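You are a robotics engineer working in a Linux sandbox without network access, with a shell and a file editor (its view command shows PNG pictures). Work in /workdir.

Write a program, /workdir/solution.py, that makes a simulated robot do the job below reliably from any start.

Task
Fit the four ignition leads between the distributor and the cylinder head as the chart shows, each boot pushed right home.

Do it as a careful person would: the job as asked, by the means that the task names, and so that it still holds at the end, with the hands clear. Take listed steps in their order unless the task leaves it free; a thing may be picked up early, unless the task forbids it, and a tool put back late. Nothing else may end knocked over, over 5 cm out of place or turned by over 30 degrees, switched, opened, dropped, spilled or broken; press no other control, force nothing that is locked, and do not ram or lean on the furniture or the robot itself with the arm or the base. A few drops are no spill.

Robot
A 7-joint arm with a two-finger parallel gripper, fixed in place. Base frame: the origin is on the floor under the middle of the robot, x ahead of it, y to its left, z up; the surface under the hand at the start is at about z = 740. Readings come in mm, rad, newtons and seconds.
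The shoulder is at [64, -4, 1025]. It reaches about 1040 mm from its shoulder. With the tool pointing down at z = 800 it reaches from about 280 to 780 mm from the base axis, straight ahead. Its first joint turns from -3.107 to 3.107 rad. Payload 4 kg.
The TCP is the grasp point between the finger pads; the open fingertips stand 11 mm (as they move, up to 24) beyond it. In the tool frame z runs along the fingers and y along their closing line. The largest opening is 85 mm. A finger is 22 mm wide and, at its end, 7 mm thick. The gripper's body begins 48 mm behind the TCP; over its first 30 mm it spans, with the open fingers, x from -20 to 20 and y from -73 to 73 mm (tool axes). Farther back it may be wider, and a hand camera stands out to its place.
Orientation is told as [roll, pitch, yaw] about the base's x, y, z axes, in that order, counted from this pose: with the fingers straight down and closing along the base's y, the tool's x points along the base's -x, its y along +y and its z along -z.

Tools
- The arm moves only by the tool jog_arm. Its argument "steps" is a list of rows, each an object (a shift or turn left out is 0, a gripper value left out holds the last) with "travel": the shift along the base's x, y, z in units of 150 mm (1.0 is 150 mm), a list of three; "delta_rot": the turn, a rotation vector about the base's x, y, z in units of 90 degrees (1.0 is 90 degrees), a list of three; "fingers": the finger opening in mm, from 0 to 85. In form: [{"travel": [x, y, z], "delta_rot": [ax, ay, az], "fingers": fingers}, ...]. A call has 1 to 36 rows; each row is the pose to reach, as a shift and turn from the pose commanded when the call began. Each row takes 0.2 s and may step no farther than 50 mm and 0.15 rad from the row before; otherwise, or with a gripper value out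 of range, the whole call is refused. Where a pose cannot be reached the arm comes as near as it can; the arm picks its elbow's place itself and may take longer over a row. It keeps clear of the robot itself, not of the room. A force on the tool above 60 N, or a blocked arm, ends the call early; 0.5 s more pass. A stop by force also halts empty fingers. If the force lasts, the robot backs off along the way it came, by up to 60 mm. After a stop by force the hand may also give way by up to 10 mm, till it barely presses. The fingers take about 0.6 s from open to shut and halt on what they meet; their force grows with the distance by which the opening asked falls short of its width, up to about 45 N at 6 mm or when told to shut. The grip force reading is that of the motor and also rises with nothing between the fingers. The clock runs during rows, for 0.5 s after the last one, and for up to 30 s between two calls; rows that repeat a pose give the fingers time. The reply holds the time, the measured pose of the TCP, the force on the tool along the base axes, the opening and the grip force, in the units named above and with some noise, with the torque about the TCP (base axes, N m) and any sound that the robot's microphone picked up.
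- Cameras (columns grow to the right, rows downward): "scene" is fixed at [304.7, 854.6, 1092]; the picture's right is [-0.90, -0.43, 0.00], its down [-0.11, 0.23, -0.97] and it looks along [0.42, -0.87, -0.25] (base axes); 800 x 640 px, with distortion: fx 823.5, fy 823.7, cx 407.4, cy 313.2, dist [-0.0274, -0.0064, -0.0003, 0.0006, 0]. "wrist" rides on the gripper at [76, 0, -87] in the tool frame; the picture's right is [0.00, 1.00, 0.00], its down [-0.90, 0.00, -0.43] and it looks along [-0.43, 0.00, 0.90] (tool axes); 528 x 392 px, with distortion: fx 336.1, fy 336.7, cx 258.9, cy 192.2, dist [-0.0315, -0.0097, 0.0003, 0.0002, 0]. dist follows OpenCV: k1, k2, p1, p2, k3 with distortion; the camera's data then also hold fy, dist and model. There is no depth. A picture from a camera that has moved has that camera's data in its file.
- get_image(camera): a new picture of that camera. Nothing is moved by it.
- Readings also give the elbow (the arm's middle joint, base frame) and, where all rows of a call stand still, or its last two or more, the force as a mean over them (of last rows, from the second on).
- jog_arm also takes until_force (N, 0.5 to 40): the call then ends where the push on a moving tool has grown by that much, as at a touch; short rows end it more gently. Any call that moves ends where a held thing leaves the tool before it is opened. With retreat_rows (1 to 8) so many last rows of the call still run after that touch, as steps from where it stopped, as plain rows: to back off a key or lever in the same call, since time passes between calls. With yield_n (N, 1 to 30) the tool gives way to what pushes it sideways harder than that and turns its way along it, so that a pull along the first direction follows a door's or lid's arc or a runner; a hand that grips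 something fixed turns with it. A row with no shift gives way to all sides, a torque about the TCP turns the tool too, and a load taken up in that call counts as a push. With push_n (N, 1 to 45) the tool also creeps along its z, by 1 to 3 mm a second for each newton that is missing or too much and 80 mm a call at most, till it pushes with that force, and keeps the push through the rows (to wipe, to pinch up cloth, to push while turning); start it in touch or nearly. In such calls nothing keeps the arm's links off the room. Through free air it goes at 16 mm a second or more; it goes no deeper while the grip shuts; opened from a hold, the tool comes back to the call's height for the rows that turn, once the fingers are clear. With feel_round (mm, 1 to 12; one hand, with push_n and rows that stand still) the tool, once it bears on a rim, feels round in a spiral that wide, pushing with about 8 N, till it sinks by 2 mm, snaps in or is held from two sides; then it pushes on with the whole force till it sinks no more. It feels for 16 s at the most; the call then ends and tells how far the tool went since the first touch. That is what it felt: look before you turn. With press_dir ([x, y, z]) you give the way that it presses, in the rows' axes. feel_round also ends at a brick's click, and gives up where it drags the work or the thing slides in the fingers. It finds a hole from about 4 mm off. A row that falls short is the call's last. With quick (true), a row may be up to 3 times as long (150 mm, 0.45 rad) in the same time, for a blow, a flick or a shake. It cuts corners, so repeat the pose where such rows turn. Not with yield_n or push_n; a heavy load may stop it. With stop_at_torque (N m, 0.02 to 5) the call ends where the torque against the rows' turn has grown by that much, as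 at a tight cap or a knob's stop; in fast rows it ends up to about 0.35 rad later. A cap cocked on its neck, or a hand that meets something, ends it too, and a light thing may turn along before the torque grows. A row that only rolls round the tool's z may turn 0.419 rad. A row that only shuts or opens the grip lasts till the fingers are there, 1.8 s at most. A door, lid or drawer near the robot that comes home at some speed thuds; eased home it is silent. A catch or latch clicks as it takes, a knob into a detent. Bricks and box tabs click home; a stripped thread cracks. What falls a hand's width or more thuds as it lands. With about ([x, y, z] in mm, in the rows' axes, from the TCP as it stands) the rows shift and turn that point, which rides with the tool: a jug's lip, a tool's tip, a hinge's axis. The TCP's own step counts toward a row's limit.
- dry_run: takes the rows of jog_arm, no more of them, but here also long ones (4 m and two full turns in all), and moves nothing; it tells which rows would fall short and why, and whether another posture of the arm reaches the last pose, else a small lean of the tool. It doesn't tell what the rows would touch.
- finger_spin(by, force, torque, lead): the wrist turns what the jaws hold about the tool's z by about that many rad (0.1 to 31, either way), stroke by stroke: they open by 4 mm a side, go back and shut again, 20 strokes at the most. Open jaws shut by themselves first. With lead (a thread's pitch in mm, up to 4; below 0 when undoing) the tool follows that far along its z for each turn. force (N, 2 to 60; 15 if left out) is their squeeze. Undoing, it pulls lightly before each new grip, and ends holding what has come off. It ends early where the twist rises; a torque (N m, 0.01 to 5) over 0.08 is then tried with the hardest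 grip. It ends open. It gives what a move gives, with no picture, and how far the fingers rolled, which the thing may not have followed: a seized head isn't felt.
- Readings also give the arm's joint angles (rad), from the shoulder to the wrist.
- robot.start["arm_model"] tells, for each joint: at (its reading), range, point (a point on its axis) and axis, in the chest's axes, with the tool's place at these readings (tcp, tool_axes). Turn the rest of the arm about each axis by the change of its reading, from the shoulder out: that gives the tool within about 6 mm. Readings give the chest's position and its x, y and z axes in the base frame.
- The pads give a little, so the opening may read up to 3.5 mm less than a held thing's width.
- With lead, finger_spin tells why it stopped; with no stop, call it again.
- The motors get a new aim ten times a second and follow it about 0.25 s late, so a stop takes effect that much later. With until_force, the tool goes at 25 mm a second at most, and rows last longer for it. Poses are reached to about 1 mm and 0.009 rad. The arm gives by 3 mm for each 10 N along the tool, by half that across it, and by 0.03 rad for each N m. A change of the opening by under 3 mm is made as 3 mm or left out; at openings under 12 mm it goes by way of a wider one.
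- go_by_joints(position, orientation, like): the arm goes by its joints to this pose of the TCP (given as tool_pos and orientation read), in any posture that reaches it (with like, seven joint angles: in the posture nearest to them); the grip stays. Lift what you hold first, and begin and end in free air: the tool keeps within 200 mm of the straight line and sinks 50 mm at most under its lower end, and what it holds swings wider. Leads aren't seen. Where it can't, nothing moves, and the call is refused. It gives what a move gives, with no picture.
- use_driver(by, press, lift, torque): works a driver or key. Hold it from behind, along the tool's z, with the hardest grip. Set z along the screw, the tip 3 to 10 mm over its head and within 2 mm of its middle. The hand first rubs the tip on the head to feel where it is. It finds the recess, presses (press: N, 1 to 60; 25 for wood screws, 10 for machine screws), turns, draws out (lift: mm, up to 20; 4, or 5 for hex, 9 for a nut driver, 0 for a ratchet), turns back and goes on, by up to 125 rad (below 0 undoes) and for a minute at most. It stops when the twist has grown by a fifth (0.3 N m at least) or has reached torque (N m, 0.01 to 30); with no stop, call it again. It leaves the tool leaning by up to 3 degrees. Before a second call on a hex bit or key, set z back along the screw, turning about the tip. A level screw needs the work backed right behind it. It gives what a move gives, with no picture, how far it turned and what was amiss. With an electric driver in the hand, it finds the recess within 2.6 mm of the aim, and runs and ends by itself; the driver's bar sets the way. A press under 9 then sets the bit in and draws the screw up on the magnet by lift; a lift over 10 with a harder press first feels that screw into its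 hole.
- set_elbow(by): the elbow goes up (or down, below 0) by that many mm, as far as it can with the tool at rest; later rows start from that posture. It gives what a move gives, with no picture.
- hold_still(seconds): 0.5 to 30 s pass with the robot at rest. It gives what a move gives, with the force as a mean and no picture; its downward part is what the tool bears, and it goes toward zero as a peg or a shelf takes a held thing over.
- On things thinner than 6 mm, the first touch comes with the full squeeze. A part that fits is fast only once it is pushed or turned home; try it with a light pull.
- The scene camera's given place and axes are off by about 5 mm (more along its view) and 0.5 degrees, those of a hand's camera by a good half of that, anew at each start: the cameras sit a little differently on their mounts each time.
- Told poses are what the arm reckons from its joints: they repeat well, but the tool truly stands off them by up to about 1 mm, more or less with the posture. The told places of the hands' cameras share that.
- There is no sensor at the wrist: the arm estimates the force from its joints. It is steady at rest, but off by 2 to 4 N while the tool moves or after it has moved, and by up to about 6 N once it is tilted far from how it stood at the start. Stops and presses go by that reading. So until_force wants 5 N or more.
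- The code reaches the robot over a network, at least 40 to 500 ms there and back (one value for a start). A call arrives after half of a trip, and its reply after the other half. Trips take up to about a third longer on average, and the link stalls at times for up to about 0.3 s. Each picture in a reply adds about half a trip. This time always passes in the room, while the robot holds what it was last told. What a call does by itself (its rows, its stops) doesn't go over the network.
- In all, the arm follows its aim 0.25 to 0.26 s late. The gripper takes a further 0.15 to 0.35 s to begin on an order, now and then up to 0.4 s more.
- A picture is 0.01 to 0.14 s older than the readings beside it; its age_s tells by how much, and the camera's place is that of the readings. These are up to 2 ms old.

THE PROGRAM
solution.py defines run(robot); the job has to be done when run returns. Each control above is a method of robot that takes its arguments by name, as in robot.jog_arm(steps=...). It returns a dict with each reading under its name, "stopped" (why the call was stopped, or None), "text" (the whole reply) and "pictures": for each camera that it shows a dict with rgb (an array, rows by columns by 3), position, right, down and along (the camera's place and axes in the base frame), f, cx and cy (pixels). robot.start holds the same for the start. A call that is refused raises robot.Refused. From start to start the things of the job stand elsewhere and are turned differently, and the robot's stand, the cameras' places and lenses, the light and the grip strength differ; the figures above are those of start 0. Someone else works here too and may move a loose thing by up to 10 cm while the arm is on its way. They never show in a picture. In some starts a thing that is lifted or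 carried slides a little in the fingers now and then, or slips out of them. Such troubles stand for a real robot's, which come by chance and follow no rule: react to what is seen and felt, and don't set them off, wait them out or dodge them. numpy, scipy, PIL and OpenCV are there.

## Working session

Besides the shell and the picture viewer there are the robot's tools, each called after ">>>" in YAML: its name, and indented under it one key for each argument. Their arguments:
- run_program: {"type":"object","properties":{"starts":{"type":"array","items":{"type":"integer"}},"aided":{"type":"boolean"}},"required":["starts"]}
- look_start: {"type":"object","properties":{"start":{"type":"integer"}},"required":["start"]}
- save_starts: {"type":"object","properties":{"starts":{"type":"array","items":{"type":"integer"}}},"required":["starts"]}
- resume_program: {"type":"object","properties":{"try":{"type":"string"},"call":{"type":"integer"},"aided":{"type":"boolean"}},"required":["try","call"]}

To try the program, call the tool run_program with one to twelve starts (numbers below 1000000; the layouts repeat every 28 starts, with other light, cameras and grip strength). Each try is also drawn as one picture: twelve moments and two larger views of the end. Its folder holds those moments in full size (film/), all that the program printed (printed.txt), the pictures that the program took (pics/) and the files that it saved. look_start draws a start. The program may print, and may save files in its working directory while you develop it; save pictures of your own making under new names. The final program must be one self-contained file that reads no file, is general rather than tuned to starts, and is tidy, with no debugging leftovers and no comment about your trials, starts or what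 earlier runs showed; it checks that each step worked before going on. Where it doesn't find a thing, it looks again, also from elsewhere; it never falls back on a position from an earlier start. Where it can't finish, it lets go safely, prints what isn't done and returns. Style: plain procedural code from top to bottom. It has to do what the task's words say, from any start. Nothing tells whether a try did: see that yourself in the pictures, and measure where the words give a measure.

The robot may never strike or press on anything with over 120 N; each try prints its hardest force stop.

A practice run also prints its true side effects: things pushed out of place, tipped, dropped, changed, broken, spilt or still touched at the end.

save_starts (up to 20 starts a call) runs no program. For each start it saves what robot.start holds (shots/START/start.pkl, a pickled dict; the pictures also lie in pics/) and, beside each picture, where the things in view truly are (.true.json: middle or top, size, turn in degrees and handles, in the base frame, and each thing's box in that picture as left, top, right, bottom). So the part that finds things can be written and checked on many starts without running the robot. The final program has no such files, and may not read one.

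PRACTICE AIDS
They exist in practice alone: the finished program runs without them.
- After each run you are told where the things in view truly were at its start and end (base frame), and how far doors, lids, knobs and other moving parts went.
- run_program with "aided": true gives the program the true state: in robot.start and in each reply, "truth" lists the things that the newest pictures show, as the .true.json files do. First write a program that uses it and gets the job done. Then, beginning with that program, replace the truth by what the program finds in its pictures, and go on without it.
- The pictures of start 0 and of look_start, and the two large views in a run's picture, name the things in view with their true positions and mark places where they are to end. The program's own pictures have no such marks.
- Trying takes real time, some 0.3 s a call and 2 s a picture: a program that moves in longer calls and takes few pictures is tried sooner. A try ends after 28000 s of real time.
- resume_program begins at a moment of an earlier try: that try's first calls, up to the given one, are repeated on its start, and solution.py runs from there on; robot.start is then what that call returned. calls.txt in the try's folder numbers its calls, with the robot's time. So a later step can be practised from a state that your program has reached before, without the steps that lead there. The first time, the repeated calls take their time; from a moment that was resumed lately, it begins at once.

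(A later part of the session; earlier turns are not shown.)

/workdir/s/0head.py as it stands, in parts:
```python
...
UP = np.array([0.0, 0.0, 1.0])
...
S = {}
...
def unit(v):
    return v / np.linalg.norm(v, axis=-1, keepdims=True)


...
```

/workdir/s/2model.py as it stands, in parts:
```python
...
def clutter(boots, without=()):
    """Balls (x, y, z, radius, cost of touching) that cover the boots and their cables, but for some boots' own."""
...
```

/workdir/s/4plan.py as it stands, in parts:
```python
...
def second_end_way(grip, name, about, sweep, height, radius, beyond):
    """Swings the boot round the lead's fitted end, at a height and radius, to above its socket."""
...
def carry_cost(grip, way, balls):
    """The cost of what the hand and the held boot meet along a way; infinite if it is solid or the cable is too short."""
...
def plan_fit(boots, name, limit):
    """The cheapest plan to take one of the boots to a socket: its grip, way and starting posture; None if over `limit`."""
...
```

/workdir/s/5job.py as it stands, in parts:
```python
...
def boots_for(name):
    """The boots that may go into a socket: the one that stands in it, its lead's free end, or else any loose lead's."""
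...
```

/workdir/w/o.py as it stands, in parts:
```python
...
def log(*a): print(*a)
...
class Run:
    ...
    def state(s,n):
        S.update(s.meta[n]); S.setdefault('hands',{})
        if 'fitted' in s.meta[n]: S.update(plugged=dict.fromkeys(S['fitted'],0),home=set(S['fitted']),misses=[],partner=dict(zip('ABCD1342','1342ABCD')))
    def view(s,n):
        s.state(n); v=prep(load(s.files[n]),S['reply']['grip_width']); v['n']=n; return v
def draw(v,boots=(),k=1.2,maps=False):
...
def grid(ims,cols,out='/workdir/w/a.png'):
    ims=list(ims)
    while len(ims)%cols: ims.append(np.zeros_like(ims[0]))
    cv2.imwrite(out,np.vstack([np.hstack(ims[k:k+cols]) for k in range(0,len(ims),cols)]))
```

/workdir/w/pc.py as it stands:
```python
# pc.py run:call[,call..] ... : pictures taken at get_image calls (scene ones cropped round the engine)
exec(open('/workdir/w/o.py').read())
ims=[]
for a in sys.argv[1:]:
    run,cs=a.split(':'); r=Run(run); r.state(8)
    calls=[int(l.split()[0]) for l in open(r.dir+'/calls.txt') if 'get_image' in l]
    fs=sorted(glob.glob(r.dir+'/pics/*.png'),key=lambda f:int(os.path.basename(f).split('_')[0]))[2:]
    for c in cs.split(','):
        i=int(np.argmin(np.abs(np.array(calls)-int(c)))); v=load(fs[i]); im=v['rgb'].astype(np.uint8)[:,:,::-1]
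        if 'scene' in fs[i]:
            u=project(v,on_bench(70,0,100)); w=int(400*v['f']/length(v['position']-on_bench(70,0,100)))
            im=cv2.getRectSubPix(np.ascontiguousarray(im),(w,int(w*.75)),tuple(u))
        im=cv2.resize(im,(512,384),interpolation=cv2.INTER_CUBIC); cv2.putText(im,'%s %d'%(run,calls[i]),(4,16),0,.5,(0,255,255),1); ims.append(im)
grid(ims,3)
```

```bash
cd /workdir && cat s/4plan.py
```

```text
# ---------------------------------------------------------------- planning a grip and its way to a socket

def make_hold(slant, flipped, bite):
    """A boot in the tool frame, `slant` degrees off the fingers, whose corners reach `bite` past its axis.

    The hand leans off the boot toward `out`. The camera is on the pin's side, or on the cable's if `flipped`.
    """
    s, c = np.sin(np.radians(slant)), np.cos(np.radians(slant))
    mirror = np.array([-1 if flipped else 1, 1, 1])
    d, out = np.array([s, 0, c]) * mirror, np.array([c, 0, -s]) * mirror
    return {'at': (11 * s + 24 * c + 3.5) * d + (bite - 11 * c - 24 * s) * out, 'd': d, 'out': out,
            'back': unit(out - UP), 'kind': (slant, flipped, bite)}


def carrying(hold, at, R):
    """The pose with the tool's axes R that has the held boot at `at`."""
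    return at - R @ hold['at'], R


def hold_pose(hold, at, d, out):
    """The tool's pose that puts the held boot at `at`, pointing along `d`, with the hand leaning toward `out`."""
    def axes(d, out):
        side = unit(np.cross(d, out))
        return np.stack([d, side, np.cross(d, side)], 1)
    return carrying(hold, at, axes(d, out) @ axes(hold['d'], hold['out']).T)


def backed(pose, hold, distance, lift=0.0):
    """The pose with the fingers drawn off the boot."""
    return pose[0] + distance * pose[1] @ hold['back'] + lift * UP, pose[1]


def stance_costs(poses, hold, width, balls):
    """For poses at a boot: the cost of what the open hand meets there and on its way off; infinite if barred."""
    p, R = stacked(poses)
    cost = np.where(within_reach(p, R), 0.0, np.inf)
    for distance, lift, weight in ((0, 0, 1.0), (15, 0, 0.4), (30, 0, 0.3), (45, 0, 0.3), (45, 35, 0.3), (45, 70, 0.3)):
        ok = np.isfinite(cost)
        if ok.any():
            there = backed((p[ok], R[ok]), hold, distance, lift)
            cost[ok] += np.where(hand_room(*there, width) > 0, weight * touch_cost(*there, width, balls), np.inf)
    return cost


def grips_on(boot, kinds, bites, balls):
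    """The ways to grip a boot, each with its cost; `kinds` lists (slant, flipped, cost) and `bites` (bite, cost)."""
    at, d = boot['at'], boot['d']
    top = unit(UP - d[2] * d + 1e-6 * across(d)[0])
    own = np.column_stack([boot['cable'], np.tile((2.0, 0.3), (len(boot['cable']), 1))])
    grips = []
    for slant, flipped, dislike in kinds:
        for bite, shallow in bites:
            hold = make_hold(slant, flipped, bite)
            poses = [hold_pose(hold, at, d, turned(d * np.radians(roll)) @ top) for roll in range(-180, 180, 20)]
            for width, narrow in ((AJAR, 0.0), (NARROW, 0.8)):
                costs = stance_costs(poses, hold, width, balls) + touch_cost(*stacked(poses), width, own, jaws=False)
                grips += [{'boot': boot, 'hold': hold, 'pose': pose, 'width': width,
                           'cost': cost + dislike + shallow + narrow + repeat_cost(pose)}
                          for pose, cost in zip(poses, costs) if np.isfinite(cost)]
                poses = [pose for pose, cost in zip(poses, costs) if cost > 0.8]
                if not poses:
                    break
    return grips


def repeat_cost(pose):
    """The cost of gripping where, and as, a grip has just failed."""
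    return sum(1.5 + 1.5 * (length(turn_of(R @ pose[1].T)) < 0.3)
               for p, R in filter(None, S['misses']) if length(p - pose[0]) < 30)


def righting(grip):
    """The turn that points the gripped boot down, and the bearing toward which the hand then leans."""
    swing = turn_onto(grip['boot']['d'], -UP)
    return swing, bearing(turned(swing) @ grip['pose'][1] @ grip['hold']['out'])


def droop_bearing(grip):
    """The bearing toward which the cable will hang once the boot is righted: off the hand, toward its own curl."""
    boot = grip['boot']
    side = across(boot['d'])[0]
    side = side if (boot['cable'][:20] - boot['at']).mean(0) @ side > 0 else -side
    return bearing(turned(righting(grip)[0]) @ (0.8 * side - 0.6 * UP))


def free_side(name):
    """The side (1 is left) where a socket's lead rests between its two fittings; leads go in from left to right."""
    return 1 if '1' in (name, S['partner'][name]) else -1


def landing_spots(name, balls):
    """Places on the bench, beside the engine, for the free end of the lead in a socket, and their costs."""
    angles = np.arange(55, 121, 5)
    spots = S['sockets'][name] + 205 * np.array([heading(S['yaw'] + free_side(name) * angle) for angle in angles])
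    spots[:, 2] = BENCH_Z
    room = length(spots[:, None, :2] - balls[:, :2]).min(1, initial=99)
    walls = np.min([solid_gap(spots + 35 * heading(a) + 10 * UP) for a in range(0, 360, 45)], 0) < 9
    return spots, ((angles - 80) / 40) ** 2 + 1.5 * ramp(room, 45, 10) + 3 * walls


def first_end_options(grip, name, lean, landing):
    """For a lead that is loose at both ends: (cost, turn about the vertical, where to be as the free end lands)."""
    about = wrap(lean - grip['lean'])
    droop = grip['droop'] + about
    spots, costs = landing
    costs = costs + (wrap(bearing(spots - S['sockets'][name]) - droop) / 45) ** 2
    best = np.argmin(costs)
    return [(costs[best] + abs(turn) / 600, turn, spots[best] - 152 * heading(droop))
            for turn in (about, about - 360 * np.sign(about)) if abs(turn) < 290]


def lifting_stops(boot, side):
    """The places through which a boot rises till its lead hangs free; higher if it has to cross the engine to `side`."""
    over = (boot['at'] + boot['cable'].mean(0)) / 2
    top = np.r_[over[:2], BENCH_Z + (300 if on_side(over) * side > 0 else 420)]
    return boot['at'] + 30 * UP, boot['at'] + 90 * UP + 0.3 * (over - boot['at']), top


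def first_end_way(grip, name, about, out):
    """Lifts the lead clear, turns it, and comes down so that its free end trails away from the socket."""
    hold, R, socket = grip['hold'], grip['pose'][1], S['sockets'][name]
    swing = righting(grip)[0]
    steep = min(np.linspace(0, 1, 11), key=lambda share: (turned(share * swing) @ R)[2, 2])
    lift = lifting_stops(grip['boot'], free_side(name))
    stops = [(at, share, 0) for at, share in zip(lift, (0, 0, steep))] + [(np.r_[out[:2], lift[-1][2]], steep, about)]
    stops += [(np.r_[out[:2], BENCH_Z + height], 1, about) for height in (270, 125)]
    stops += [(socket + height * UP, 1, about) for height in (45, HOVER)]
    way = [carrying(hold, at, spin(turn) @ turned(share * swing) @ R) for at, share, turn in stops]
    return way[:2] + [drawn_in(*pose) for pose in way[2:5]] + way[5:]


def second_end_options(grip, name, lean):
    """For a lead that is fitted at one end: (cost, turn about the vertical, swing about the fitted end).

    The hand leans away from the fitted end all the way, so that the cable can't ride over a finger's knuckle.
    """
    root = grip['boot']['mate']['at']
    start, end = bearing(grip['boot']['at'] - root), bearing(S['sockets'][name] - root)
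    before, after, sweep = wrap(grip['lean'] - start), wrap(lean - end), wrap(end - start)
    twist = after - before - sweep
    cost = (before / 70) ** 2 + (twist / 300) ** 2 + ramp(abs(after), 55, 100) + 6 * ramp(abs(after), 100, 130)
    return [(cost, sweep + after - before, sweep)]


def second_end_way(grip, name, about, sweep, height, radius, beyond):
    """Swings the boot round the lead's fitted end, at a height and radius, to above its socket."""
    boot, hold, R = grip['boot'], grip['hold'], grip['pose'][1]
    root, socket, swing = boot['mate']['at'], S['sockets'][name], righting(grip)[0]
    marks = (0, 0.3, 0.75, 1)
    radii = (length((boot['at'] - root)[:2]), radius, radius, length((socket - root)[:2]))
    heights = (boot['at'][2] + 20, socket[2] + height, socket[2] + height, socket[2] + 35)
    bearings = bearing(boot['at'] - root) + np.array([0, 0.1 * sweep, sweep + np.sign(sweep) * beyond, sweep])
    way = []
    for s in (0, 0.15, 0.3, 0.41, 0.52, 0.64, 0.75, 0.88, 1):
        at = root + np.interp(s, marks, radii) * heading(np.interp(s, marks, bearings))
        at[2] = np.interp(s, marks, heights)
        A = spin(about * ramp(s, 0.1, 0.8)) @ turned(swing * ramp(s, 0, 0.9)) @ R
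        way.append(carrying(hold, at, A))
    return way + [carrying(hold, socket + HOVER * UP, A)]


def carry_cost(grip, way, balls):
    """The cost of what the hand and the held boot meet along a way; infinite if it is solid or the cable is too short."""
    hold, mate = grip['hold'], grip['boot']['mate']
    p, R = stacked(between(way, 12, 0.15))
    boot = p[:, None] + (hold['at'] + np.arange(10, -41, -10)[:, None] * hold['d']) @ R.transpose(0, 2, 1)
    taut = 0
    if mate is not None and mate['socket']:
        chord = boot[:, -1] - tail(mate)
        bends = np.arccos(np.clip([unit(chord) @ UP, (unit(chord) * (R @ hold['d'])).sum(1)], -1, 1))
        needed = length(chord) + 20 * (bends - np.sin(bends)).sum(0)
        if needed.max() > max(CABLE - 15, needed[0] + 3):
            return np.inf
        taut = ramp(needed[len(needed) // 4:].max(), CABLE - 50, CABLE - 15)
    if solid_gap(boot[:-3]).min() < 10 or hand_room(p[::2], R[::2], SHUT).min() < 3:
        return np.inf
    gap = length(boot[:, :, None] - balls[:, :3]).min(1) - balls[:, 3]
    return taut + 0.3 * (touch_cost(p, R, SHUT, balls).sum() + (ramp(gap, 18, 6) @ balls[:, 4]).sum())


def best_way(grip, name, about, swing, balls):
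    """The cheapest way for a gripped boot to above a socket, and its cost."""
    mate = grip['boot']['mate']
    if mate is None or not mate['socket']:
        way = first_end_way(grip, name, about, swing)
        return way, carry_cost(grip, way, balls)
    best = (None, np.inf)
    for extra, shape in enumerate(((45, 150, 0), (70, 130, 0), (100, 130, 0), (125, 130, 0), (125, 100, 15), (150, 100, 15), (170, 75, 25))):
        if best[1] > 0.1 * extra + 0.1:
            way = second_end_way(grip, name, about, swing, *shape)
            cost = carry_cost(grip, way, balls) + 0.1 * extra
            if cost < best[1]:
                best = (way, cost)
    return best


def pinned_cost(boot):
    """The cost of lifting a lead that has another lying over it."""
    above = clutter(S['boots'], both_ends(boot))[:, None, :3] - boot['cable']
    return 2.0 * ((length(above[..., :2]) < 5) & (above[..., 2] > 1)).any()


def plan_fit(boots, name, limit):
    """The cheapest plan to take one of the boots to a socket: its grip, way and starting posture; None if over `limit`."""
    kinds = [(25, False, 0.1), (35, False, 0.0), (45, False, 0.0), (55, False, 0.3), (65, False, 0.6),
             (75, True, 0.5), (90, True, 1.0)]
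    leans = np.arange(0, 360, 15) + S['yaw']
    options = []
    for boot in boots:
        second = boot['mate'] is not None and boot['mate']['socket']
        balls = clutter(S['boots'], [boot] if second else both_ends(boot))
        awkward = 0 if second else pinned_cost(boot) + 1.5 * (on_side(boot['at']) * free_side(name) < 0)
        landing, at_socket = landing_spots(name, balls), {}
        for grip in grips_on(boot, kinds, ((11.0, 0.0), (5.8, 0.4), (4.5, 1.5)), clutter(S['boots'], [boot])):
            hold = grip['hold']
            grip.update(lean=righting(grip)[1], droop=droop_bearing(grip))
            if hold['kind'] not in at_socket:
                poses = [hold_pose(hold, S['sockets'][name], -UP, heading(lean)) for lean in leans]
                at_socket[hold['kind']] = stance_costs(poses, hold, AJAR, balls)
            for lean, cost in zip(leans, at_socket[hold['kind']] + grip['cost'] + awkward):
                if cost < limit:
                    turns = second_end_options(grip, name, lean) if second else first_end_options(grip, name, lean, landing)
                    options += [(cost + more, about, swing, grip, balls) for more, about, swing in turns]
    options.sort(key=lambda option: option[0])
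    plan, tried = None, {}
    for cost, about, swing, grip, balls in options:
        if cost > limit or sum(tried.values()) > (40 if plan else 250):
            break
        if tried.get(id(grip), 0) >= 8:
            continue
        tried[id(grip)] = tried.get(id(grip), 0) + 1
        way, meeting = best_way(grip, name, about, swing, balls)
        if cost + meeting > limit:
            continue
        hold, home = grip['hold'], (way[-1][0] - HOVER * UP, way[-1][1])
        posture, strain = way_cost([backed(grip['pose'], hold, 45, 35), grip['pose']] + way + [home, backed(home, hold, 45, 35)])
        if cost + meeting + strain < limit:
            plan = dict(grip, way=way, posture=posture, cost=cost + meeting + strain)
            plan['info'] = 'kind %s w %d grip %.2f static %.2f carry %.2f strain %.2f about %.0f swing %s lean %.0f' % (hold['kind'], grip['width'], grip['cost'], cost, meeting, strain, about, np.round(swing), (righting(grip)[1] + about) % 360)  #D
            limit = plan['cost'] - 0.15
    log('plan', name, len(options), sum(tried.values()), plan and (plan['info'], plan['boot']['at'], plan['posture']))  #D
    return plan


def laying_way(grip, strip, ahead):
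    """Lifts a loose lead clear and lays it along the bench at `strip`, the gripped end ahead (1) or behind (-1)."""
    boot, hold, R = grip['boot'], grip['hold'], grip['pose'][1]
    A = spin(S['yaw'] + 90 - 90 * ahead - bearing(boot['d'])) @ R
    stops = ((200, 300), (200, 235), (30, 70), (0, 12 + 30 * abs(boot['d'][2])))
    way = [carrying(hold, at, R) for at in lifting_stops(boot, strip)]
    way += [carrying(hold, on_bench(75 + ahead * (150 - back) * grip['endward'], strip, z), A) for back, z in stops]
    return way[:2] + [drawn_in(*pose) for pose in way[2:5]] + way[5:]


def plan_shift(boots):
    """The cheapest plan to take a loose lead by a boot or its cable and lay it out beside the engine; or None."""
    kinds = [(slant, flipped, 0.0) for slant in (70, 90) for flipped in (False, True)]
    options = []
    for boot in boots:
        line = np.concatenate([boot['at'] - np.outer(np.arange(0, BOOT, 5), boot['d']), boot['cable']])
        line[:, 2] = np.where(np.abs(line[:, 2] - BENCH_Z) < 6, BENCH_Z + 3, line[:, 2])
        balls = clutter(S['boots'], both_ends(boot))
        strips = {}
        for strip in (-310, -240, 240, 310):
            spots = np.linspace(on_bench(-90, strip), on_bench(240, strip), 12)
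            room = length(spots[:, None, :2] - balls[:, :2]).min(initial=99)
            strips[strip] = 3 * ramp(room, 60, 15) + abs(strip - on_side(boot['at'])) / 200 + pinned_cost(boot)
        for i in [3] + list(range(12, min(len(line) - 2, 34), 4)):
            d = unit(line[i - 2] - line[i + 2])
            bites = ((11.0, 0.0), (5.8, 0.3)) if i == 3 else ((8.0, 0.6), (2.0, 1.2))
            for grip in grips_on(dict(boot, at=line[i] + 14.5 * d, d=d), kinds, bites, balls):
                grip['endward'] = 1 - i / 36
                for ahead in (1, -1):
                    turn = abs(wrap(S['yaw'] + 90 - 90 * ahead - bearing(d)))
                    options += [(grip['cost'] + i / 20 + turn / 120 + cost, strip, ahead, grip, balls)
                                for strip, cost in strips.items()]
    options.sort(key=lambda option: option[0])
    plan, limit = None, 25
    for cost, strip, ahead, grip, balls in options[:150]:
        if cost < limit:
            way = laying_way(grip, strip, ahead)
            cost += carry_cost(grip, way, balls)
        if cost < limit:
            posture, strain = way_cost([backed(grip['pose'], grip['hold'], 45, 35), grip['pose']] + way)
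            if cost + strain < limit:
                plan, limit = dict(grip, way=way, posture=posture), cost + strain - 0.3
                plan['info'] = (grip['hold']['kind'], grip['endward'], grip['cost'], cost, strain, strip, ahead)  #D
    log('shift plan', len(options), plan and (plan['info'], plan['boot']['at'], plan['posture']))  #D
    return plan
```

```bash
cd /workdir && cat > w/t20.py <<'E'
exec(open('/workdir/w/o.py').read())
r=Run('020_start45')
v=r.view(31)
b=[{'at':S['sockets']['1'],'d':-UP}]
v2=r.view(39)
grid([draw(v,b,1.5),draw(v,b,1.5,maps=True),draw(v2,b,1.5),draw(r.view(40),b,1.5)],2)
E
python3 w/t20.py
```

```text
(no output)
```

View /workdir/w/a.png

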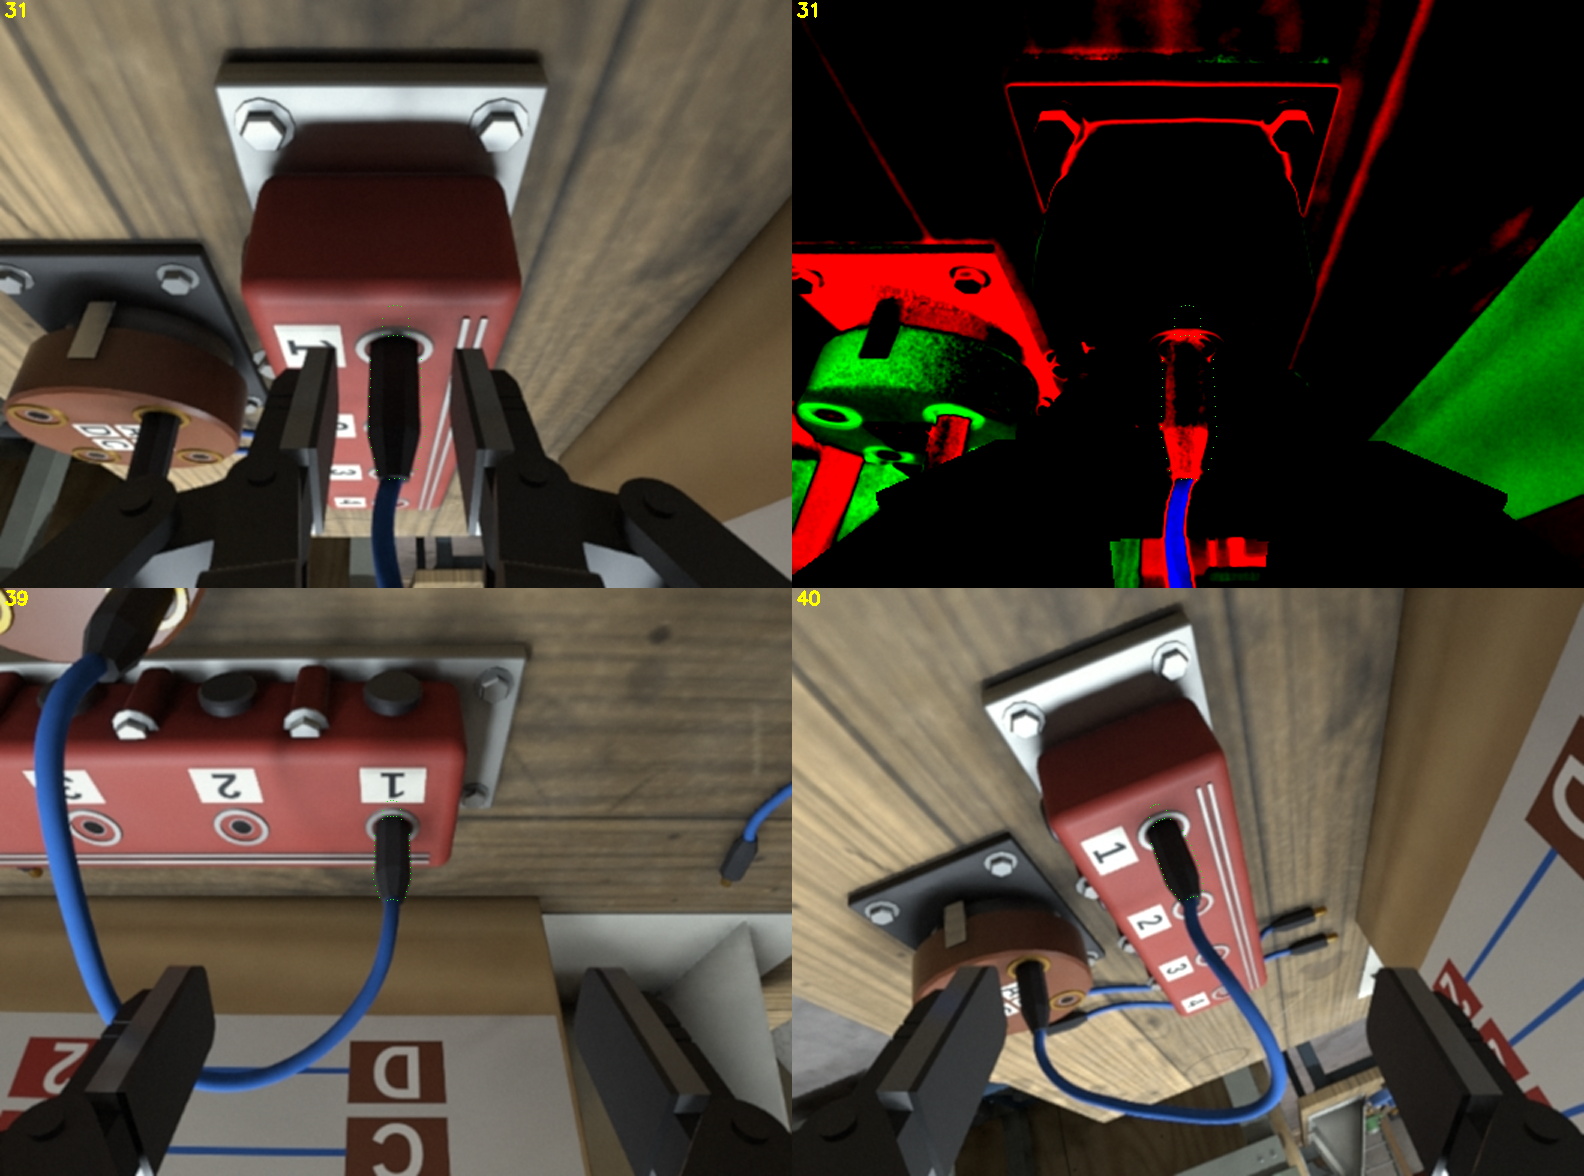

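```bash
cd /workdir && awk '$1>=246 && $1<=445' runs/020_start60/log.txt | grep -v "push\|match" | cut -c1-250 | grep -v "^ *[0-9]* *[0-9.]*    [0-9] " ; python3 w/pc.py 020_start60:265,267,292,295,298,304
```

```text
246  412.3 survey [45, 46, 47, 48, 49] 1.7s [0.33, 0.78, 0.78, 0.29, 0.32, 0.76, 0.78, 0.82]
246  412.3 ===== 2 0
246  412.3 plan 2 822 41 ('kind (35, False, 11.0) w 28 grip 0.00 static 1.17 carry 4.35 strain 0.57 about -18 swing 70.0 lean 270', array([ 647.97, -211.75,  752.79]), array([-0.14,  1.02,  0.66,  0.93, -0.59,  1.38, -0.58]))
252  429.0 measure [50, 51] q 0.81 [ 0.13 -0.52  1.05] [ 0.02 -0.01  0.01] 0.92 [ 648.11 -212.27  753.85] [ 0.18 -0.52 -0.84] ERR [ 0.78 -0.56  0.74] tilt 33/34 yaw 19/-178.0
252  429.0 plan 2 866 41 ('kind (35, False, 11.0) w 28 grip 0.00 static 1.17 carry 4.35 strain 0.57 about -19 swing 70.0 lean 270', array([ 648.11, -212.27,  753.85]), array([-0.13,  1.01,  0.66,  0.95, -0.58,  1.36, -0.56]))
257  438.0 pre 52 [0.09 0.05 0.01] [ 0. -0.  0.] ERR [ 0.85 -0.49  0.72] tilt 33/34 yaw 19/-178.0
259  440.5 at [-0.09 -0.25  0.25] [-0.3 -1.2  0.3]
260  441.9 shut 15.2 42.6 [ 0.01 -0.15  0.45] [ 0.2 -0.9  0.2]
262  443.0 hand 53 [-0.4  -0.07 -0.24] [ 0. -0. -0.] 15.2 ERR [ 0.65 -0.65  0.72] tilt 33/34 yaw 18/-178.0
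266  463.6 hand 54 [-0.44  0.17 -0.26] [-0.  0.  0.] 14.8 ERR [ 0.6  -0.58 -0.55] tilt 1/1 yaw 47/159.0
282  479.7    jog: None snap [-5.1  1.4 27.4]
288  486.0 press 2 home [3.3 0.6 1.9]
290  489.0    short [-1.79  9.56 -2.78] [0.01 0.01 0.02] [-0.2   1.23  0.43  0.61 -0.96  1.65 -1.06]
293  491.3    short [-1.21 16.26 -2.09] [0.02 0.01 0.02] [-0.23  1.25  0.42  0.55 -0.97  1.7  -1.08]
294  492.7    jog: stopped in row 2: the force on the tool changed by as much as was asked; the commanded pose now lies on the row's line, as far along as the tool got None [-10.    8.2  -0.3]
296  493.9    short [-2.51 12.66 -0.29] [0.02 0.   0.02] [-0.24  1.23  0.41  0.58 -0.95  1.68 -1.07]
297  495.5    jog: stopped in row 2: the force on the tool changed by as much as was asked; the commanded pose now lies on the row's line, as far along as the tool got None [-5.3  7.4 -1.3]
299  497.6    short [-2.71 11.16  0.01] [0.01 0.01 0.01] [-0.24  1.22  0.4   0.58 -0.94  1.67 -1.07]
300  498.9    jog: stopped in row 1: the force on the tool changed by as much as was asked; the commanded pose now lies on the row's line, as far along as the tool got None [-9.5  5.9  1.2]
302  500.0    short [-1.11 11.46  0.31] [0.02 0.   0.02] [-0.24  1.23  0.39  0.57 -0.94  1.68 -1.08]
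303  501.4    jog: stopped in row 2: the force on the tool changed by as much as was asked; the commanded pose now lies on the row's line, as far along as the tool got None [-4.6  6.2  0.1]
305  502.6    short [-3.11 11.06 -0.29] [0.02 0.   0.01] [-0.25  1.23  0.38  0.58 -0.93  1.67 -1.07]
305  502.6    routes [3.26 2.78 3.02 2.49 3.02 2.   3.02 1.91 3.02]
308  510.8 seated 2 home -0.75
325  534.6 survey [56, 57, 58, 59, 60] 2.0s [0.41, 0.76, 0.78, 0.3, 0.29, 0.29, 0.79, 0.82]
325  534.6 ===== D 0
325  534.6 plan D 4996 1 ('kind (35, False, 11.0) w 28 grip 0.00 static 0.01 carry 0.00 strain 0.13 about 5 swing 0.0 lean 195', array([567.6 , -12.49, 796.57]), array([-1.04,  0.8 , -1.29,  2.3 ,  1.85,  0.61,  1.76]))
325  534.6    routes [1.78 0.  ]
330  546.0    routes [3.85 0.  ]
335  554.5 measure [61, 62] q 0.67 [ 0.17  0.23 -1.24] [ 0.02 -0.01  0.  ] 0.74 [567.77 -12.26 795.33] [ 0.02 -0.01 -1.  ] ERR [ 0.53 -0.17 -0.67] tilt 1/1 yaw 70/98.0
335  554.5 plan D 5025 10 ('kind (35, False, 11.0) w 28 grip 0.00 static 0.07 carry 0.00 strain 0.11 about 10 swing 0.0 lean 210', array([567.77, -12.26, 795.33]), array([ 0.04,  0.41,  0.44,  2.31, -1.72,  0.54, -0.87]))
341  570.9 pre 63 [ 0.05 -0.19  0.76] [ 0. -0.  0.] ERR [ 0.53 -0.31  0.08] tilt 1/1 yaw 64/98.0
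343  573.4 at [-0.69  0.04 -0.04] [-1.8 -2.3 -0.8]
344  574.8 shut 15.5 42.8 [-0.69 -0.36  0.16] [-3.6 -2.8  0.1]
346  575.9 hand 64 [0.42 0.45 0.25] [ 0. -0. -0.] 15.5 ERR [ 0.57 -0.3   0.09] tilt 2/1 yaw 57/98.0
368  607.3 press D stuck [ 4.  -0.2  0.5]
370  610.3    short [-4.68 -1.49 -3.4 ] [-0.01  0.02 -0.01] [ 0.07  0.57  0.45  2.32 -2.01  0.62 -0.61]
375  619.0 seated D stuck -0.25
392  643.0 survey [66, 67, 68, 69, 70] 2.5s [0.39, 0.77, 0.78, 0.3, 0.29, 0.29, 0.78, 0.82]
392  643.0 ===== 2 0
392  643.0 plan 2 2049 36 ('kind (35, False, 11.0) w 28 grip 4.15 static 8.20 carry 2.58 strain 0.35 about -0 swing 0.0 lean 90', array([724.6 ,  -6.78, 802.93]), array([ 0.55,  1.29,  1.18,  0.55, -0.49,  1.63,  1.56]))
395  654.7    routes [ inf 9.94 0.  ]
401  665.0 measure [71, 72] q 0.53 [ 0.11  0.98 -1.33] [0.   0.03 0.  ] 0.27 [724.71  -5.8  801.6 ] [ 0.    0.03 -1.  ] ERR [ 0.64 -0.15 -0.41] tilt 2/1 yaw 170/159.0
401  665.0 plan 2 2089 41 ('kind (25, False, 5.8) w 28 grip 5.10 static 8.99 carry 2.45 strain 0.72 about 10 swing -0.0 lean 90', array([724.71,  -5.8 , 801.6 ]), array([ 0.34,  1.3 ,  1.13,  0.26, -0.67,  1.83,  1.37]))
406  674.7 pre 73 [ 0.31  0.62 -0.09] [0.01 0.03 0.  ] ERR [ 0.8   0.08 -0.51] tilt 3/1 yaw 164/160.0
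408  677.3 at [-0.02  0.3   0.01] [1.  1.3 0.5]
409  678.5 shut 15.5 42.7 [-0.22 -0.1  -0.39] [1.3 0.2 1.2]
411  679.5 hand 74 [-1.22 -0.   -0.81] [ 0.  0. -0.] 15.5 ERR [ 0.6   1.12 -0.51] tilt 3/1 yaw 165/160.0
438  719.6 press 2 stuck [ 4.6 -1.5  2.8]
445  729.4 seated 2 stuck 0.5
```

View /workdir/w/a.png

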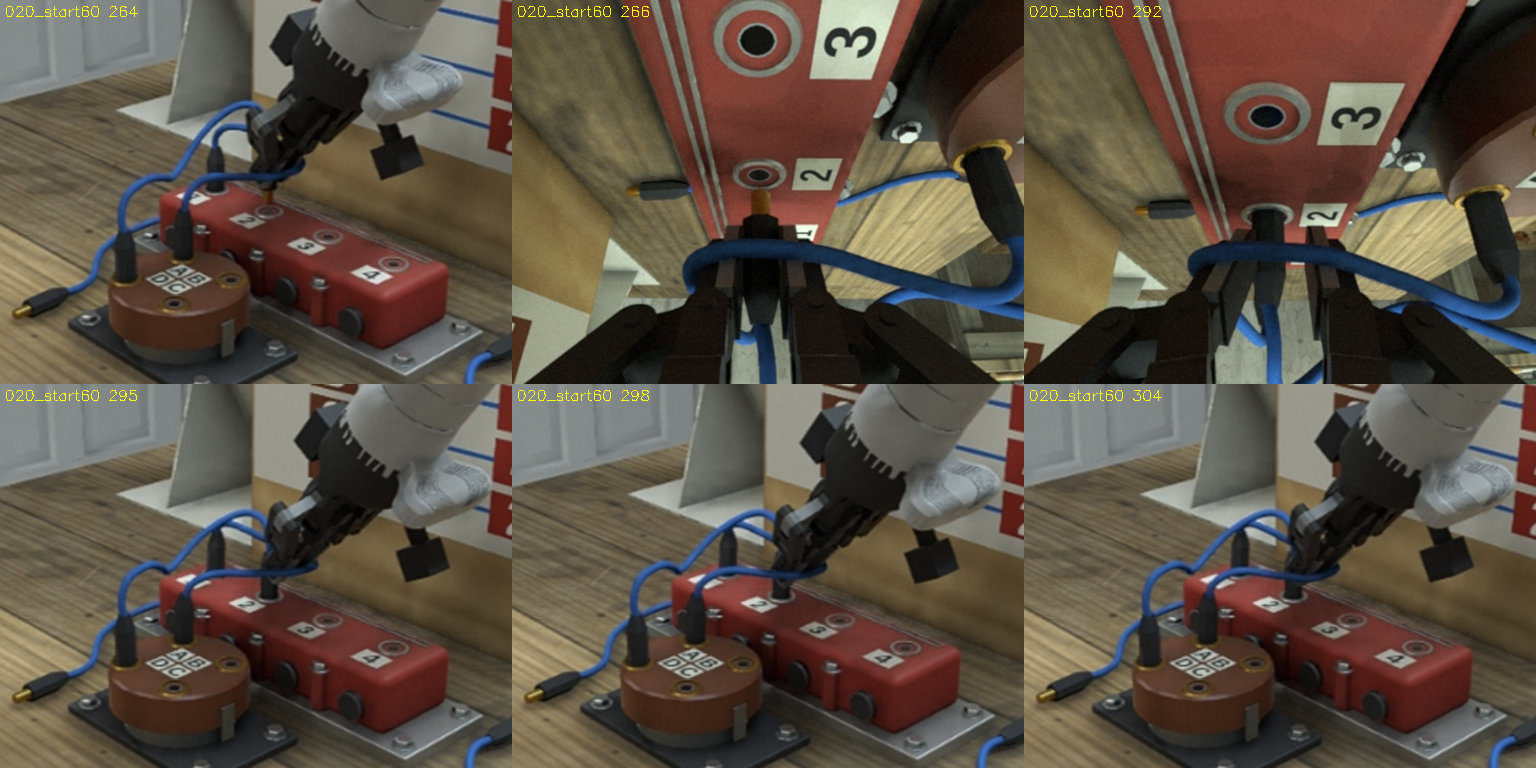

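```bash
cd /workdir && cat > w/t21.py <<'E'
exec(open('/workdir/w/o.py').read())
import re
rows={k:[] for k in '1234'}
for d in sorted(glob.glob('/workdir/runs/0[12]*_start*')):
    name=os.path.basename(d)
    if name[:3] not in sys.argv[1:]: continue
    r=Run(name); L=open(d+'/log.txt').read().split('\n')
    last={}
    pend=None
    for l in L:
        m=re.search(r'plan (\w) .*kind \((\d+), (\w+).*carry ([\d.]+) .*about (-?\d+) swing (\S+).* lean (\d+)',l)
        if m: last[m[1]]=m
        m=re.search(r'seated (\d) home',l)
        if m: pend=m[1]
        m=re.search(r'survey \[.*?(\d+)\]',l)
        if m and pend:
            n=int(m[1])+1
            if n<len(r.meta):
                r.state(n)
                b=[b for b in S['boots'] if b['socket']==pend]
                if b and b[0]['mate'] is not None:
                    b=b[0]; c=b['cable']; u=unit((b['at']-b['mate']['at'])*(1,1,0)); left=np.cross(UP,u)
                    off=(c-b['at'])@left; k=last[pend]
                    ab,sw=float(k[5]),float(k[6])
                    f=last[S['partner'][pend]]
                    rows[pend].append((ab-2*sw,'%s about %4.0f sweep %4.0f twist %4.0f lean %s carry %s first k%s%s| off mean %4.0f min %4.0f max %4.0f top %3.0f'%(name,ab,sw,ab-2*sw,k[7],k[4],f[2],f[3][0],off.mean(),off.min(),off.max(),c[:,2].max()-740)))
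            pend=None
for k in rows:
    print(k)
    for _,s in sorted(rows[k]): print('  ',s)
E
python3 w/t21.py 017 020
```

```text
1
   017_start45 about -151 sweep  -53 twist  -45 lean 270 carry 0.00 first k55F| off mean  -41 min  -73 max    1 top 132
   017_start53 about -146 sweep  -57 twist  -32 lean 270 carry 0.00 first k45F| off mean   29 min   -0 max   63 top 159
   017_start51 about -146 sweep  -70 twist   -6 lean 255 carry 0.00 first k55F| off mean   29 min   -1 max   62 top 159
   017_start54 about  -48 sweep  -23 twist   -2 lean 90 carry 0.00 first k45F| off mean  -23 min  -54 max    1 top 168
   017_start40 about  -79 sweep  -39 twist   -1 lean 120 carry 0.00 first k45F| off mean  -22 min  -51 max    0 top 173
   017_start42 about  -25 sweep  -12 twist   -1 lean 105 carry 0.00 first k75T| off mean  -26 min  -60 max    2 top 158
   017_start49 about  -69 sweep  -35 twist    1 lean 120 carry 0.00 first k35F| off mean  -15 min  -39 max    2 top 184
   017_start44 about  -62 sweep  -32 twist    2 lean 120 carry 0.00 first k35F| off mean  -18 min  -46 max    0 top 177
   017_start38 about  -67 sweep  -37 twist    7 lean 105 carry 0.00 first k35F| off mean  -20 min  -48 max    0 top 175
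   017_start39 about  -65 sweep  -53 twist   41 lean 120 carry 0.00 first k75T| off mean   27 min   -2 max   62 top 153
   017_start37 about  -70 sweep  -58 twist   46 lean 105 carry 0.00 first k75T| off mean   29 min   -2 max   64 top 154
   020_start63 about   15 sweep  -24 twist   63 lean 120 carry 0.00 first k45F| off mean  -28 min  -64 max    0 top 154
   020_start60 about   21 sweep  -24 twist   69 lean 105 carry 0.00 first k45F| off mean  -28 min  -64 max    0 top 154
   020_start64 about   21 sweep  -24 twist   69 lean 105 carry 0.00 first k45F| off mean  -27 min  -63 max    1 top 153
   020_start54 about   24 sweep  -24 twist   72 lean 90 carry 0.00 first k45F| off mean  -27 min  -62 max    2 top 154
   020_start44 about   13 sweep  -34 twist   81 lean 120 carry 0.00 first k35F| off mean  -26 min  -61 max    1 top 157
   020_start75 about   17 sweep  -34 twist   85 lean 105 carry 0.00 first k35F| off mean  -26 min  -61 max    1 top 156
   020_start52 about   22 sweep  -32 twist   86 lean 90 carry 0.00 first k45F| off mean  -26 min  -61 max    0 top 156
   020_start57 about    4 sweep  -44 twist   92 lean 90 carry 0.00 first k35F| off mean  -26 min  -61 max    2 top 156
   020_start45 about   -7 sweep  -52 twist   97 lean 90 carry 0.00 first k55F| off mean  -23 min  -48 max    1 top 172
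   020_start49 about   29 sweep  -36 twist  101 lean 120 carry 0.00 first k35F| off mean  -26 min  -60 max    0 top 159
   020_start42 about  -25 sweep  -64 twist  103 lean 75 carry 0.00 first k55F| off mean   27 min   -3 max   64 top 143
   020_start78 about   23 sweep  -42 twist  107 lean 120 carry 0.00 first k35F| off mean  -26 min  -61 max    1 top 156
2
   020_start75 about   10 sweep  101 twist -192 lean 270 carry 2.22 first k55F| off mean  -20 min  -50 max    3 top 135
   020_start78 about    9 sweep   98 twist -187 lean 270 carry 2.14 first k75T| off mean  -20 min  -49 max    2 top 136
   020_start64 about   30 sweep  105 twist -180 lean 270 carry 3.01 first k75T| off mean  -22 min  -52 max    1 top 139
   020_start57 about   29 sweep  103 twist -177 lean 270 carry 2.33 first k75T| off mean  -23 min  -54 max    2 top 138
   020_start44 about   24 sweep   97 twist -170 lean 270 carry 2.55 first k75T| off mean  -23 min  -53 max   -0 top 138
   020_start42 about   43 sweep  102 twist -161 lean 285 carry 0.00 first k75T| off mean  -22 min  -53 max    3 top 140
   020_start60 about  -19 sweep   70 twist -159 lean 270 carry 4.35 first k35F| off mean   20 min   -1 max   45 top 136
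   020_start54 about  -20 sweep   69 twist -158 lean 270 carry 3.06 first k45F| off mean   22 min   -0 max   52 top 147
   020_start63 about  -14 sweep   71 twist -156 lean 270 carry 3.28 first k35F| off mean   22 min   -2 max   52 top 149
   020_start49 about  -19 sweep   68 twist -155 lean 270 carry 2.20 first k45F| off mean   21 min   -3 max   51 top 149
   020_start45 about    9 sweep   81 twist -153 lean 285 carry 0.22 first k45F| off mean   -2 min  -12 max   10 top 170
   020_start52 about   -6 sweep   69 twist -144 lean 270 carry 2.53 first k55F| off mean   18 min   -3 max   47 top 149
   017_start44 about   90 sweep   98 twist -106 lean 270 carry 0.38 first k75T| off mean  -25 min  -57 max    1 top 146
   017_start54 about   58 sweep   71 twist  -84 lean 270 carry 0.93 first k55F| off mean    9 min   -3 max   26 top 162
   017_start40 about   86 sweep   80 twist  -74 lean 270 carry 1.06 first k45F| off mean   -2 min  -10 max    8 top 169
   017_start38 about   69 sweep   68 twist  -67 lean 270 carry 0.01 first k55F| off mean   -2 min   -8 max    2 top 172
   017_start49 about   82 sweep   68 twist  -54 lean 270 carry 0.01 first k45F| off mean    0 min  -11 max   10 top 167
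   017_start45 about  132 sweep   86 twist  -40 lean 285 carry 0.00 first k45F| off mean  -20 min  -42 max    2 top 157
   017_start53 about  217 sweep  108 twist    1 lean 195 carry 0.00 first k75T| off mean  -26 min  -56 max    1 top 151
   017_start42 about  156 sweep   75 twist    6 lean 90 carry 2.43 first k55F| off mean  -20 min  -40 max    2 top 145
   017_start52 about  153 sweep   69 twist   15 lean 90 carry 0.10 first k55F| off mean  -22 min  -42 max    0 top 143
   017_start37 about  224 sweep  104 twist   16 lean 180 carry 0.00 first k75T| off mean  -29 min  -60 max    0 top 159
   017_start39 about  222 sweep  101 twist   20 lean 180 carry 0.00 first k65F| off mean  -29 min  -59 max    0 top 161
   017_start51 about  218 sweep   99 twist   20 lean 195 carry 0.00 first k65F| off mean  -31 min  -63 max    0 top 150
3
   020_start45 about  -13 sweep   57 twist -127 lean 270 carry 0.00 first k55F| off mean   30 min   -1 max   71 top 167
   020_start54 about  -13 sweep   55 twist -123 lean 270 carry 0.00 first k55F| off mean   28 min    0 max   63 top 136
   020_start78 about  -10 sweep   56 twist -122 lean 255 carry 0.00 first k65F| off mean  -30 min  -71 max    2 top 141
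   020_start42 about   -8 sweep   56 twist -120 lean 270 carry 0.00 first k55F| off mean   28 min   -0 max   64 top 140
   020_start57 about   -9 sweep   55 twist -119 lean 270 carry 0.00 first k75T| off mean   25 min   -1 max   57 top 136
   020_start52 about  -15 sweep   50 twist -115 lean 270 carry 0.00 first k65F| off mean   31 min   -1 max   73 top 153
   020_start60 about   -2 sweep   54 twist -110 lean 255 carry 0.00 first k75T| off mean   12 min   -2 max   30 top 133
   020_start49 about   -4 sweep   52 twist -108 lean 255 carry 0.00 first k75T| off mean  -15 min  -43 max    6 top 133
   020_start75 about   -9 sweep   45 twist  -99 lean 270 carry 0.00 first k65F| off mean   30 min   -2 max   70 top 157
   020_start44 about   21 sweep   47 twist  -73 lean 270 carry 0.00 first k55F| off mean   19 min    0 max   42 top 134
   020_start63 about   22 sweep   47 twist  -72 lean 270 carry 0.00 first k75T| off mean   11 min   -1 max   26 top 135
   017_start40 about   51 sweep   56 twist  -61 lean 255 carry 0.00 first k75T| off mean  -32 min  -72 max    1 top 156
   017_start39 about   49 sweep   53 twist  -57 lean 255 carry 0.00 first k75T| off mean  -29 min  -72 max    2 top 142
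   017_start38 about   56 sweep   55 twist  -54 lean 255 carry 0.00 first k75T| off mean  -31 min  -74 max    1 top 143
   017_start49 about   56 sweep   55 twist  -54 lean 255 carry 0.00 first k75T| off mean  -31 min  -75 max    1 top 138
   017_start37 about   55 sweep   52 twist  -49 lean 255 carry 0.00 first k45F| off mean  -28 min  -67 max    2 top 153
   017_start45 about   55 sweep   50 twist  -45 lean 270 carry 0.00 first k55F| off mean  -31 min  -70 max    4 top 158
   017_start51 about   65 sweep   55 twist  -45 lean 270 carry 0.00 first k75T| off mean  -32 min  -78 max    2 top 136
   017_start42 about   64 sweep   54 twist  -44 lean 270 carry 0.00 first k55F| off mean  -33 min  -79 max    3 top 141
   017_start54 about   72 sweep   58 twist  -44 lean 270 carry 0.00 first k55F| off mean  -30 min  -72 max    2 top 135
   017_start53 about   65 sweep   51 twist  -37 lean 270 carry 0.00 first k65F| off mean  -31 min  -74 max    2 top 136
   017_start44 about   63 sweep   49 twist  -35 lean 270 carry 0.00 first k75T| off mean  -31 min  -74 max    1 top 136
   017_start52 about   68 sweep   47 twist  -26 lean 270 carry 0.00 first k65F| off mean  -34 min  -79 max    2 top 139
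4
   020_start45 about  -14 sweep   45 twist -104 lean 270 carry 0.06 first k35F| off mean  -17 min  -41 max    1 top 137
   017_start52 about   18 sweep   18 twist  -18 lean 270 carry 0.46 first k35F| off mean  -16 min  -37 max    0 top 135
```

```bash
cd /workdir && cat > w/t22.py <<'E'
exec(open('/workdir/w/o.py').read())
import re
def log(*a): pass
for d in sorted(glob.glob('/workdir/runs/%s_start*'%sys.argv[1])):
    name=os.path.basename(d); r=Run(name); L=open(d+'/log.txt').read().split('\n')
    cur=None
    for l in L:
        m=re.search(r'===== (\w)',l)
        if m: cur=m[1]
        m=re.search(r' pre (\d+)',l)
        if m and cur==sys.argv[2]:
            r.state(int(m[1])); S['misses']=[]
            if cur in S['plugged']: continue
            plan=plan_fit(boots_for(cur),cur,17)
            k=re.search(r'about (-?\d+) swing (\S+)',plan['info'])
            balls=clutter(S['boots'],[plan['boot']])
            cs=[carry_cost(plan,second_end_way(plan,cur,float(k[1]),float(k[2]),*sh),balls) for sh in ((35,155,0),(45, 150, 0), (45,130,0),(70, 130, 0), (100, 130, 0), (125, 130, 0), (125, 100, 15), (150, 100, 15), (170, 75, 25))]
            print(name,plan['info'],np.array(cs))
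E
python3 w/t22.py 020 2
```

```text
020_start42 kind (35, False, 11.0) w 28 grip 0.00 static 0.85 carry 0.00 strain 0.05 about 43 swing 102.0 lean 285 [0.   0.   0.   0.   0.   0.47 0.05 0.72  inf]
020_start44 kind (45, False, 5.8) w 28 grip 0.40 static 1.62 carry 2.55 strain 0.05 about 24 swing 97.0 lean 270 [1.57 2.71 3.75 5.56 4.68 4.68 2.97 3.76  inf]
020_start45 kind (35, False, 11.0) w 28 grip 0.00 static 0.76 carry 0.22 strain 0.21 about 9 swing 81.0 lean 285 [0.   0.16 1.09 4.17 5.73 5.92 3.16 4.17  inf]
020_start49 kind (45, False, 5.8) w 28 grip 0.40 static 1.50 carry 2.20 strain 0.06 about -19 swing 68.0 lean 270 [0.97 2.16 3.25 4.61 5.01 4.99 2.8  3.58  inf]
020_start52 kind (45, False, 5.8) w 28 grip 0.40 static 1.52 carry 2.53 strain 0.04 about -6 swing 69.0 lean 270 [1.37 2.49 3.36 5.54 5.04 5.   2.93 3.68  inf]
020_start54 kind (45, False, 5.8) w 28 grip 0.40 static 1.51 carry 3.06 strain 0.04 about -20 swing 69.0 lean 270 [1.68 2.94 3.94 5.88 4.96 5.03 3.12 3.88  inf]
020_start57 kind (45, False, 5.8) w 28 grip 0.40 static 1.64 carry 2.33 strain 0.05 about 29 swing 103.0 lean 270 [1.2  2.14 3.4  5.59 5.16 5.03 2.87 3.63  inf]
020_start60 kind (35, False, 11.0) w 28 grip 0.00 static 1.17 carry 4.35 strain 0.57 about -19 swing 70.0 lean 270 [3.96 5.5  6.96 6.71 5.73 5.88 3.98 4.88  inf]
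020_start63 kind (45, False, 5.8) w 28 grip 0.40 static 1.51 carry 3.28 strain 0.05 about -14 swing 71.0 lean 270 [2.1  3.38 4.58 5.32 4.61 4.64 3.22 4.01  inf]
020_start64 kind (45, False, 5.8) w 28 grip 0.40 static 1.65 carry 3.01 strain 0.26 about 30 swing 105.0 lean 270 [1.99 2.9  4.36 6.18 4.91 4.79 3.12 3.91  inf]
020_start75 kind (45, False, 5.8) w 28 grip 0.40 static 1.64 carry 2.22 strain 0.04 about 10 swing 101.0 lean 270 [1.24 2.18 3.52 5.81 5.12 4.97 2.92 3.67  inf]
020_start78 kind (45, False, 5.8) w 28 grip 0.40 static 1.62 carry 2.14 strain 0.05 about 9 swing 98.0 lean 270 [1.07 2.03 2.9  5.2  5.07 5.05 2.85 3.62  inf]
```

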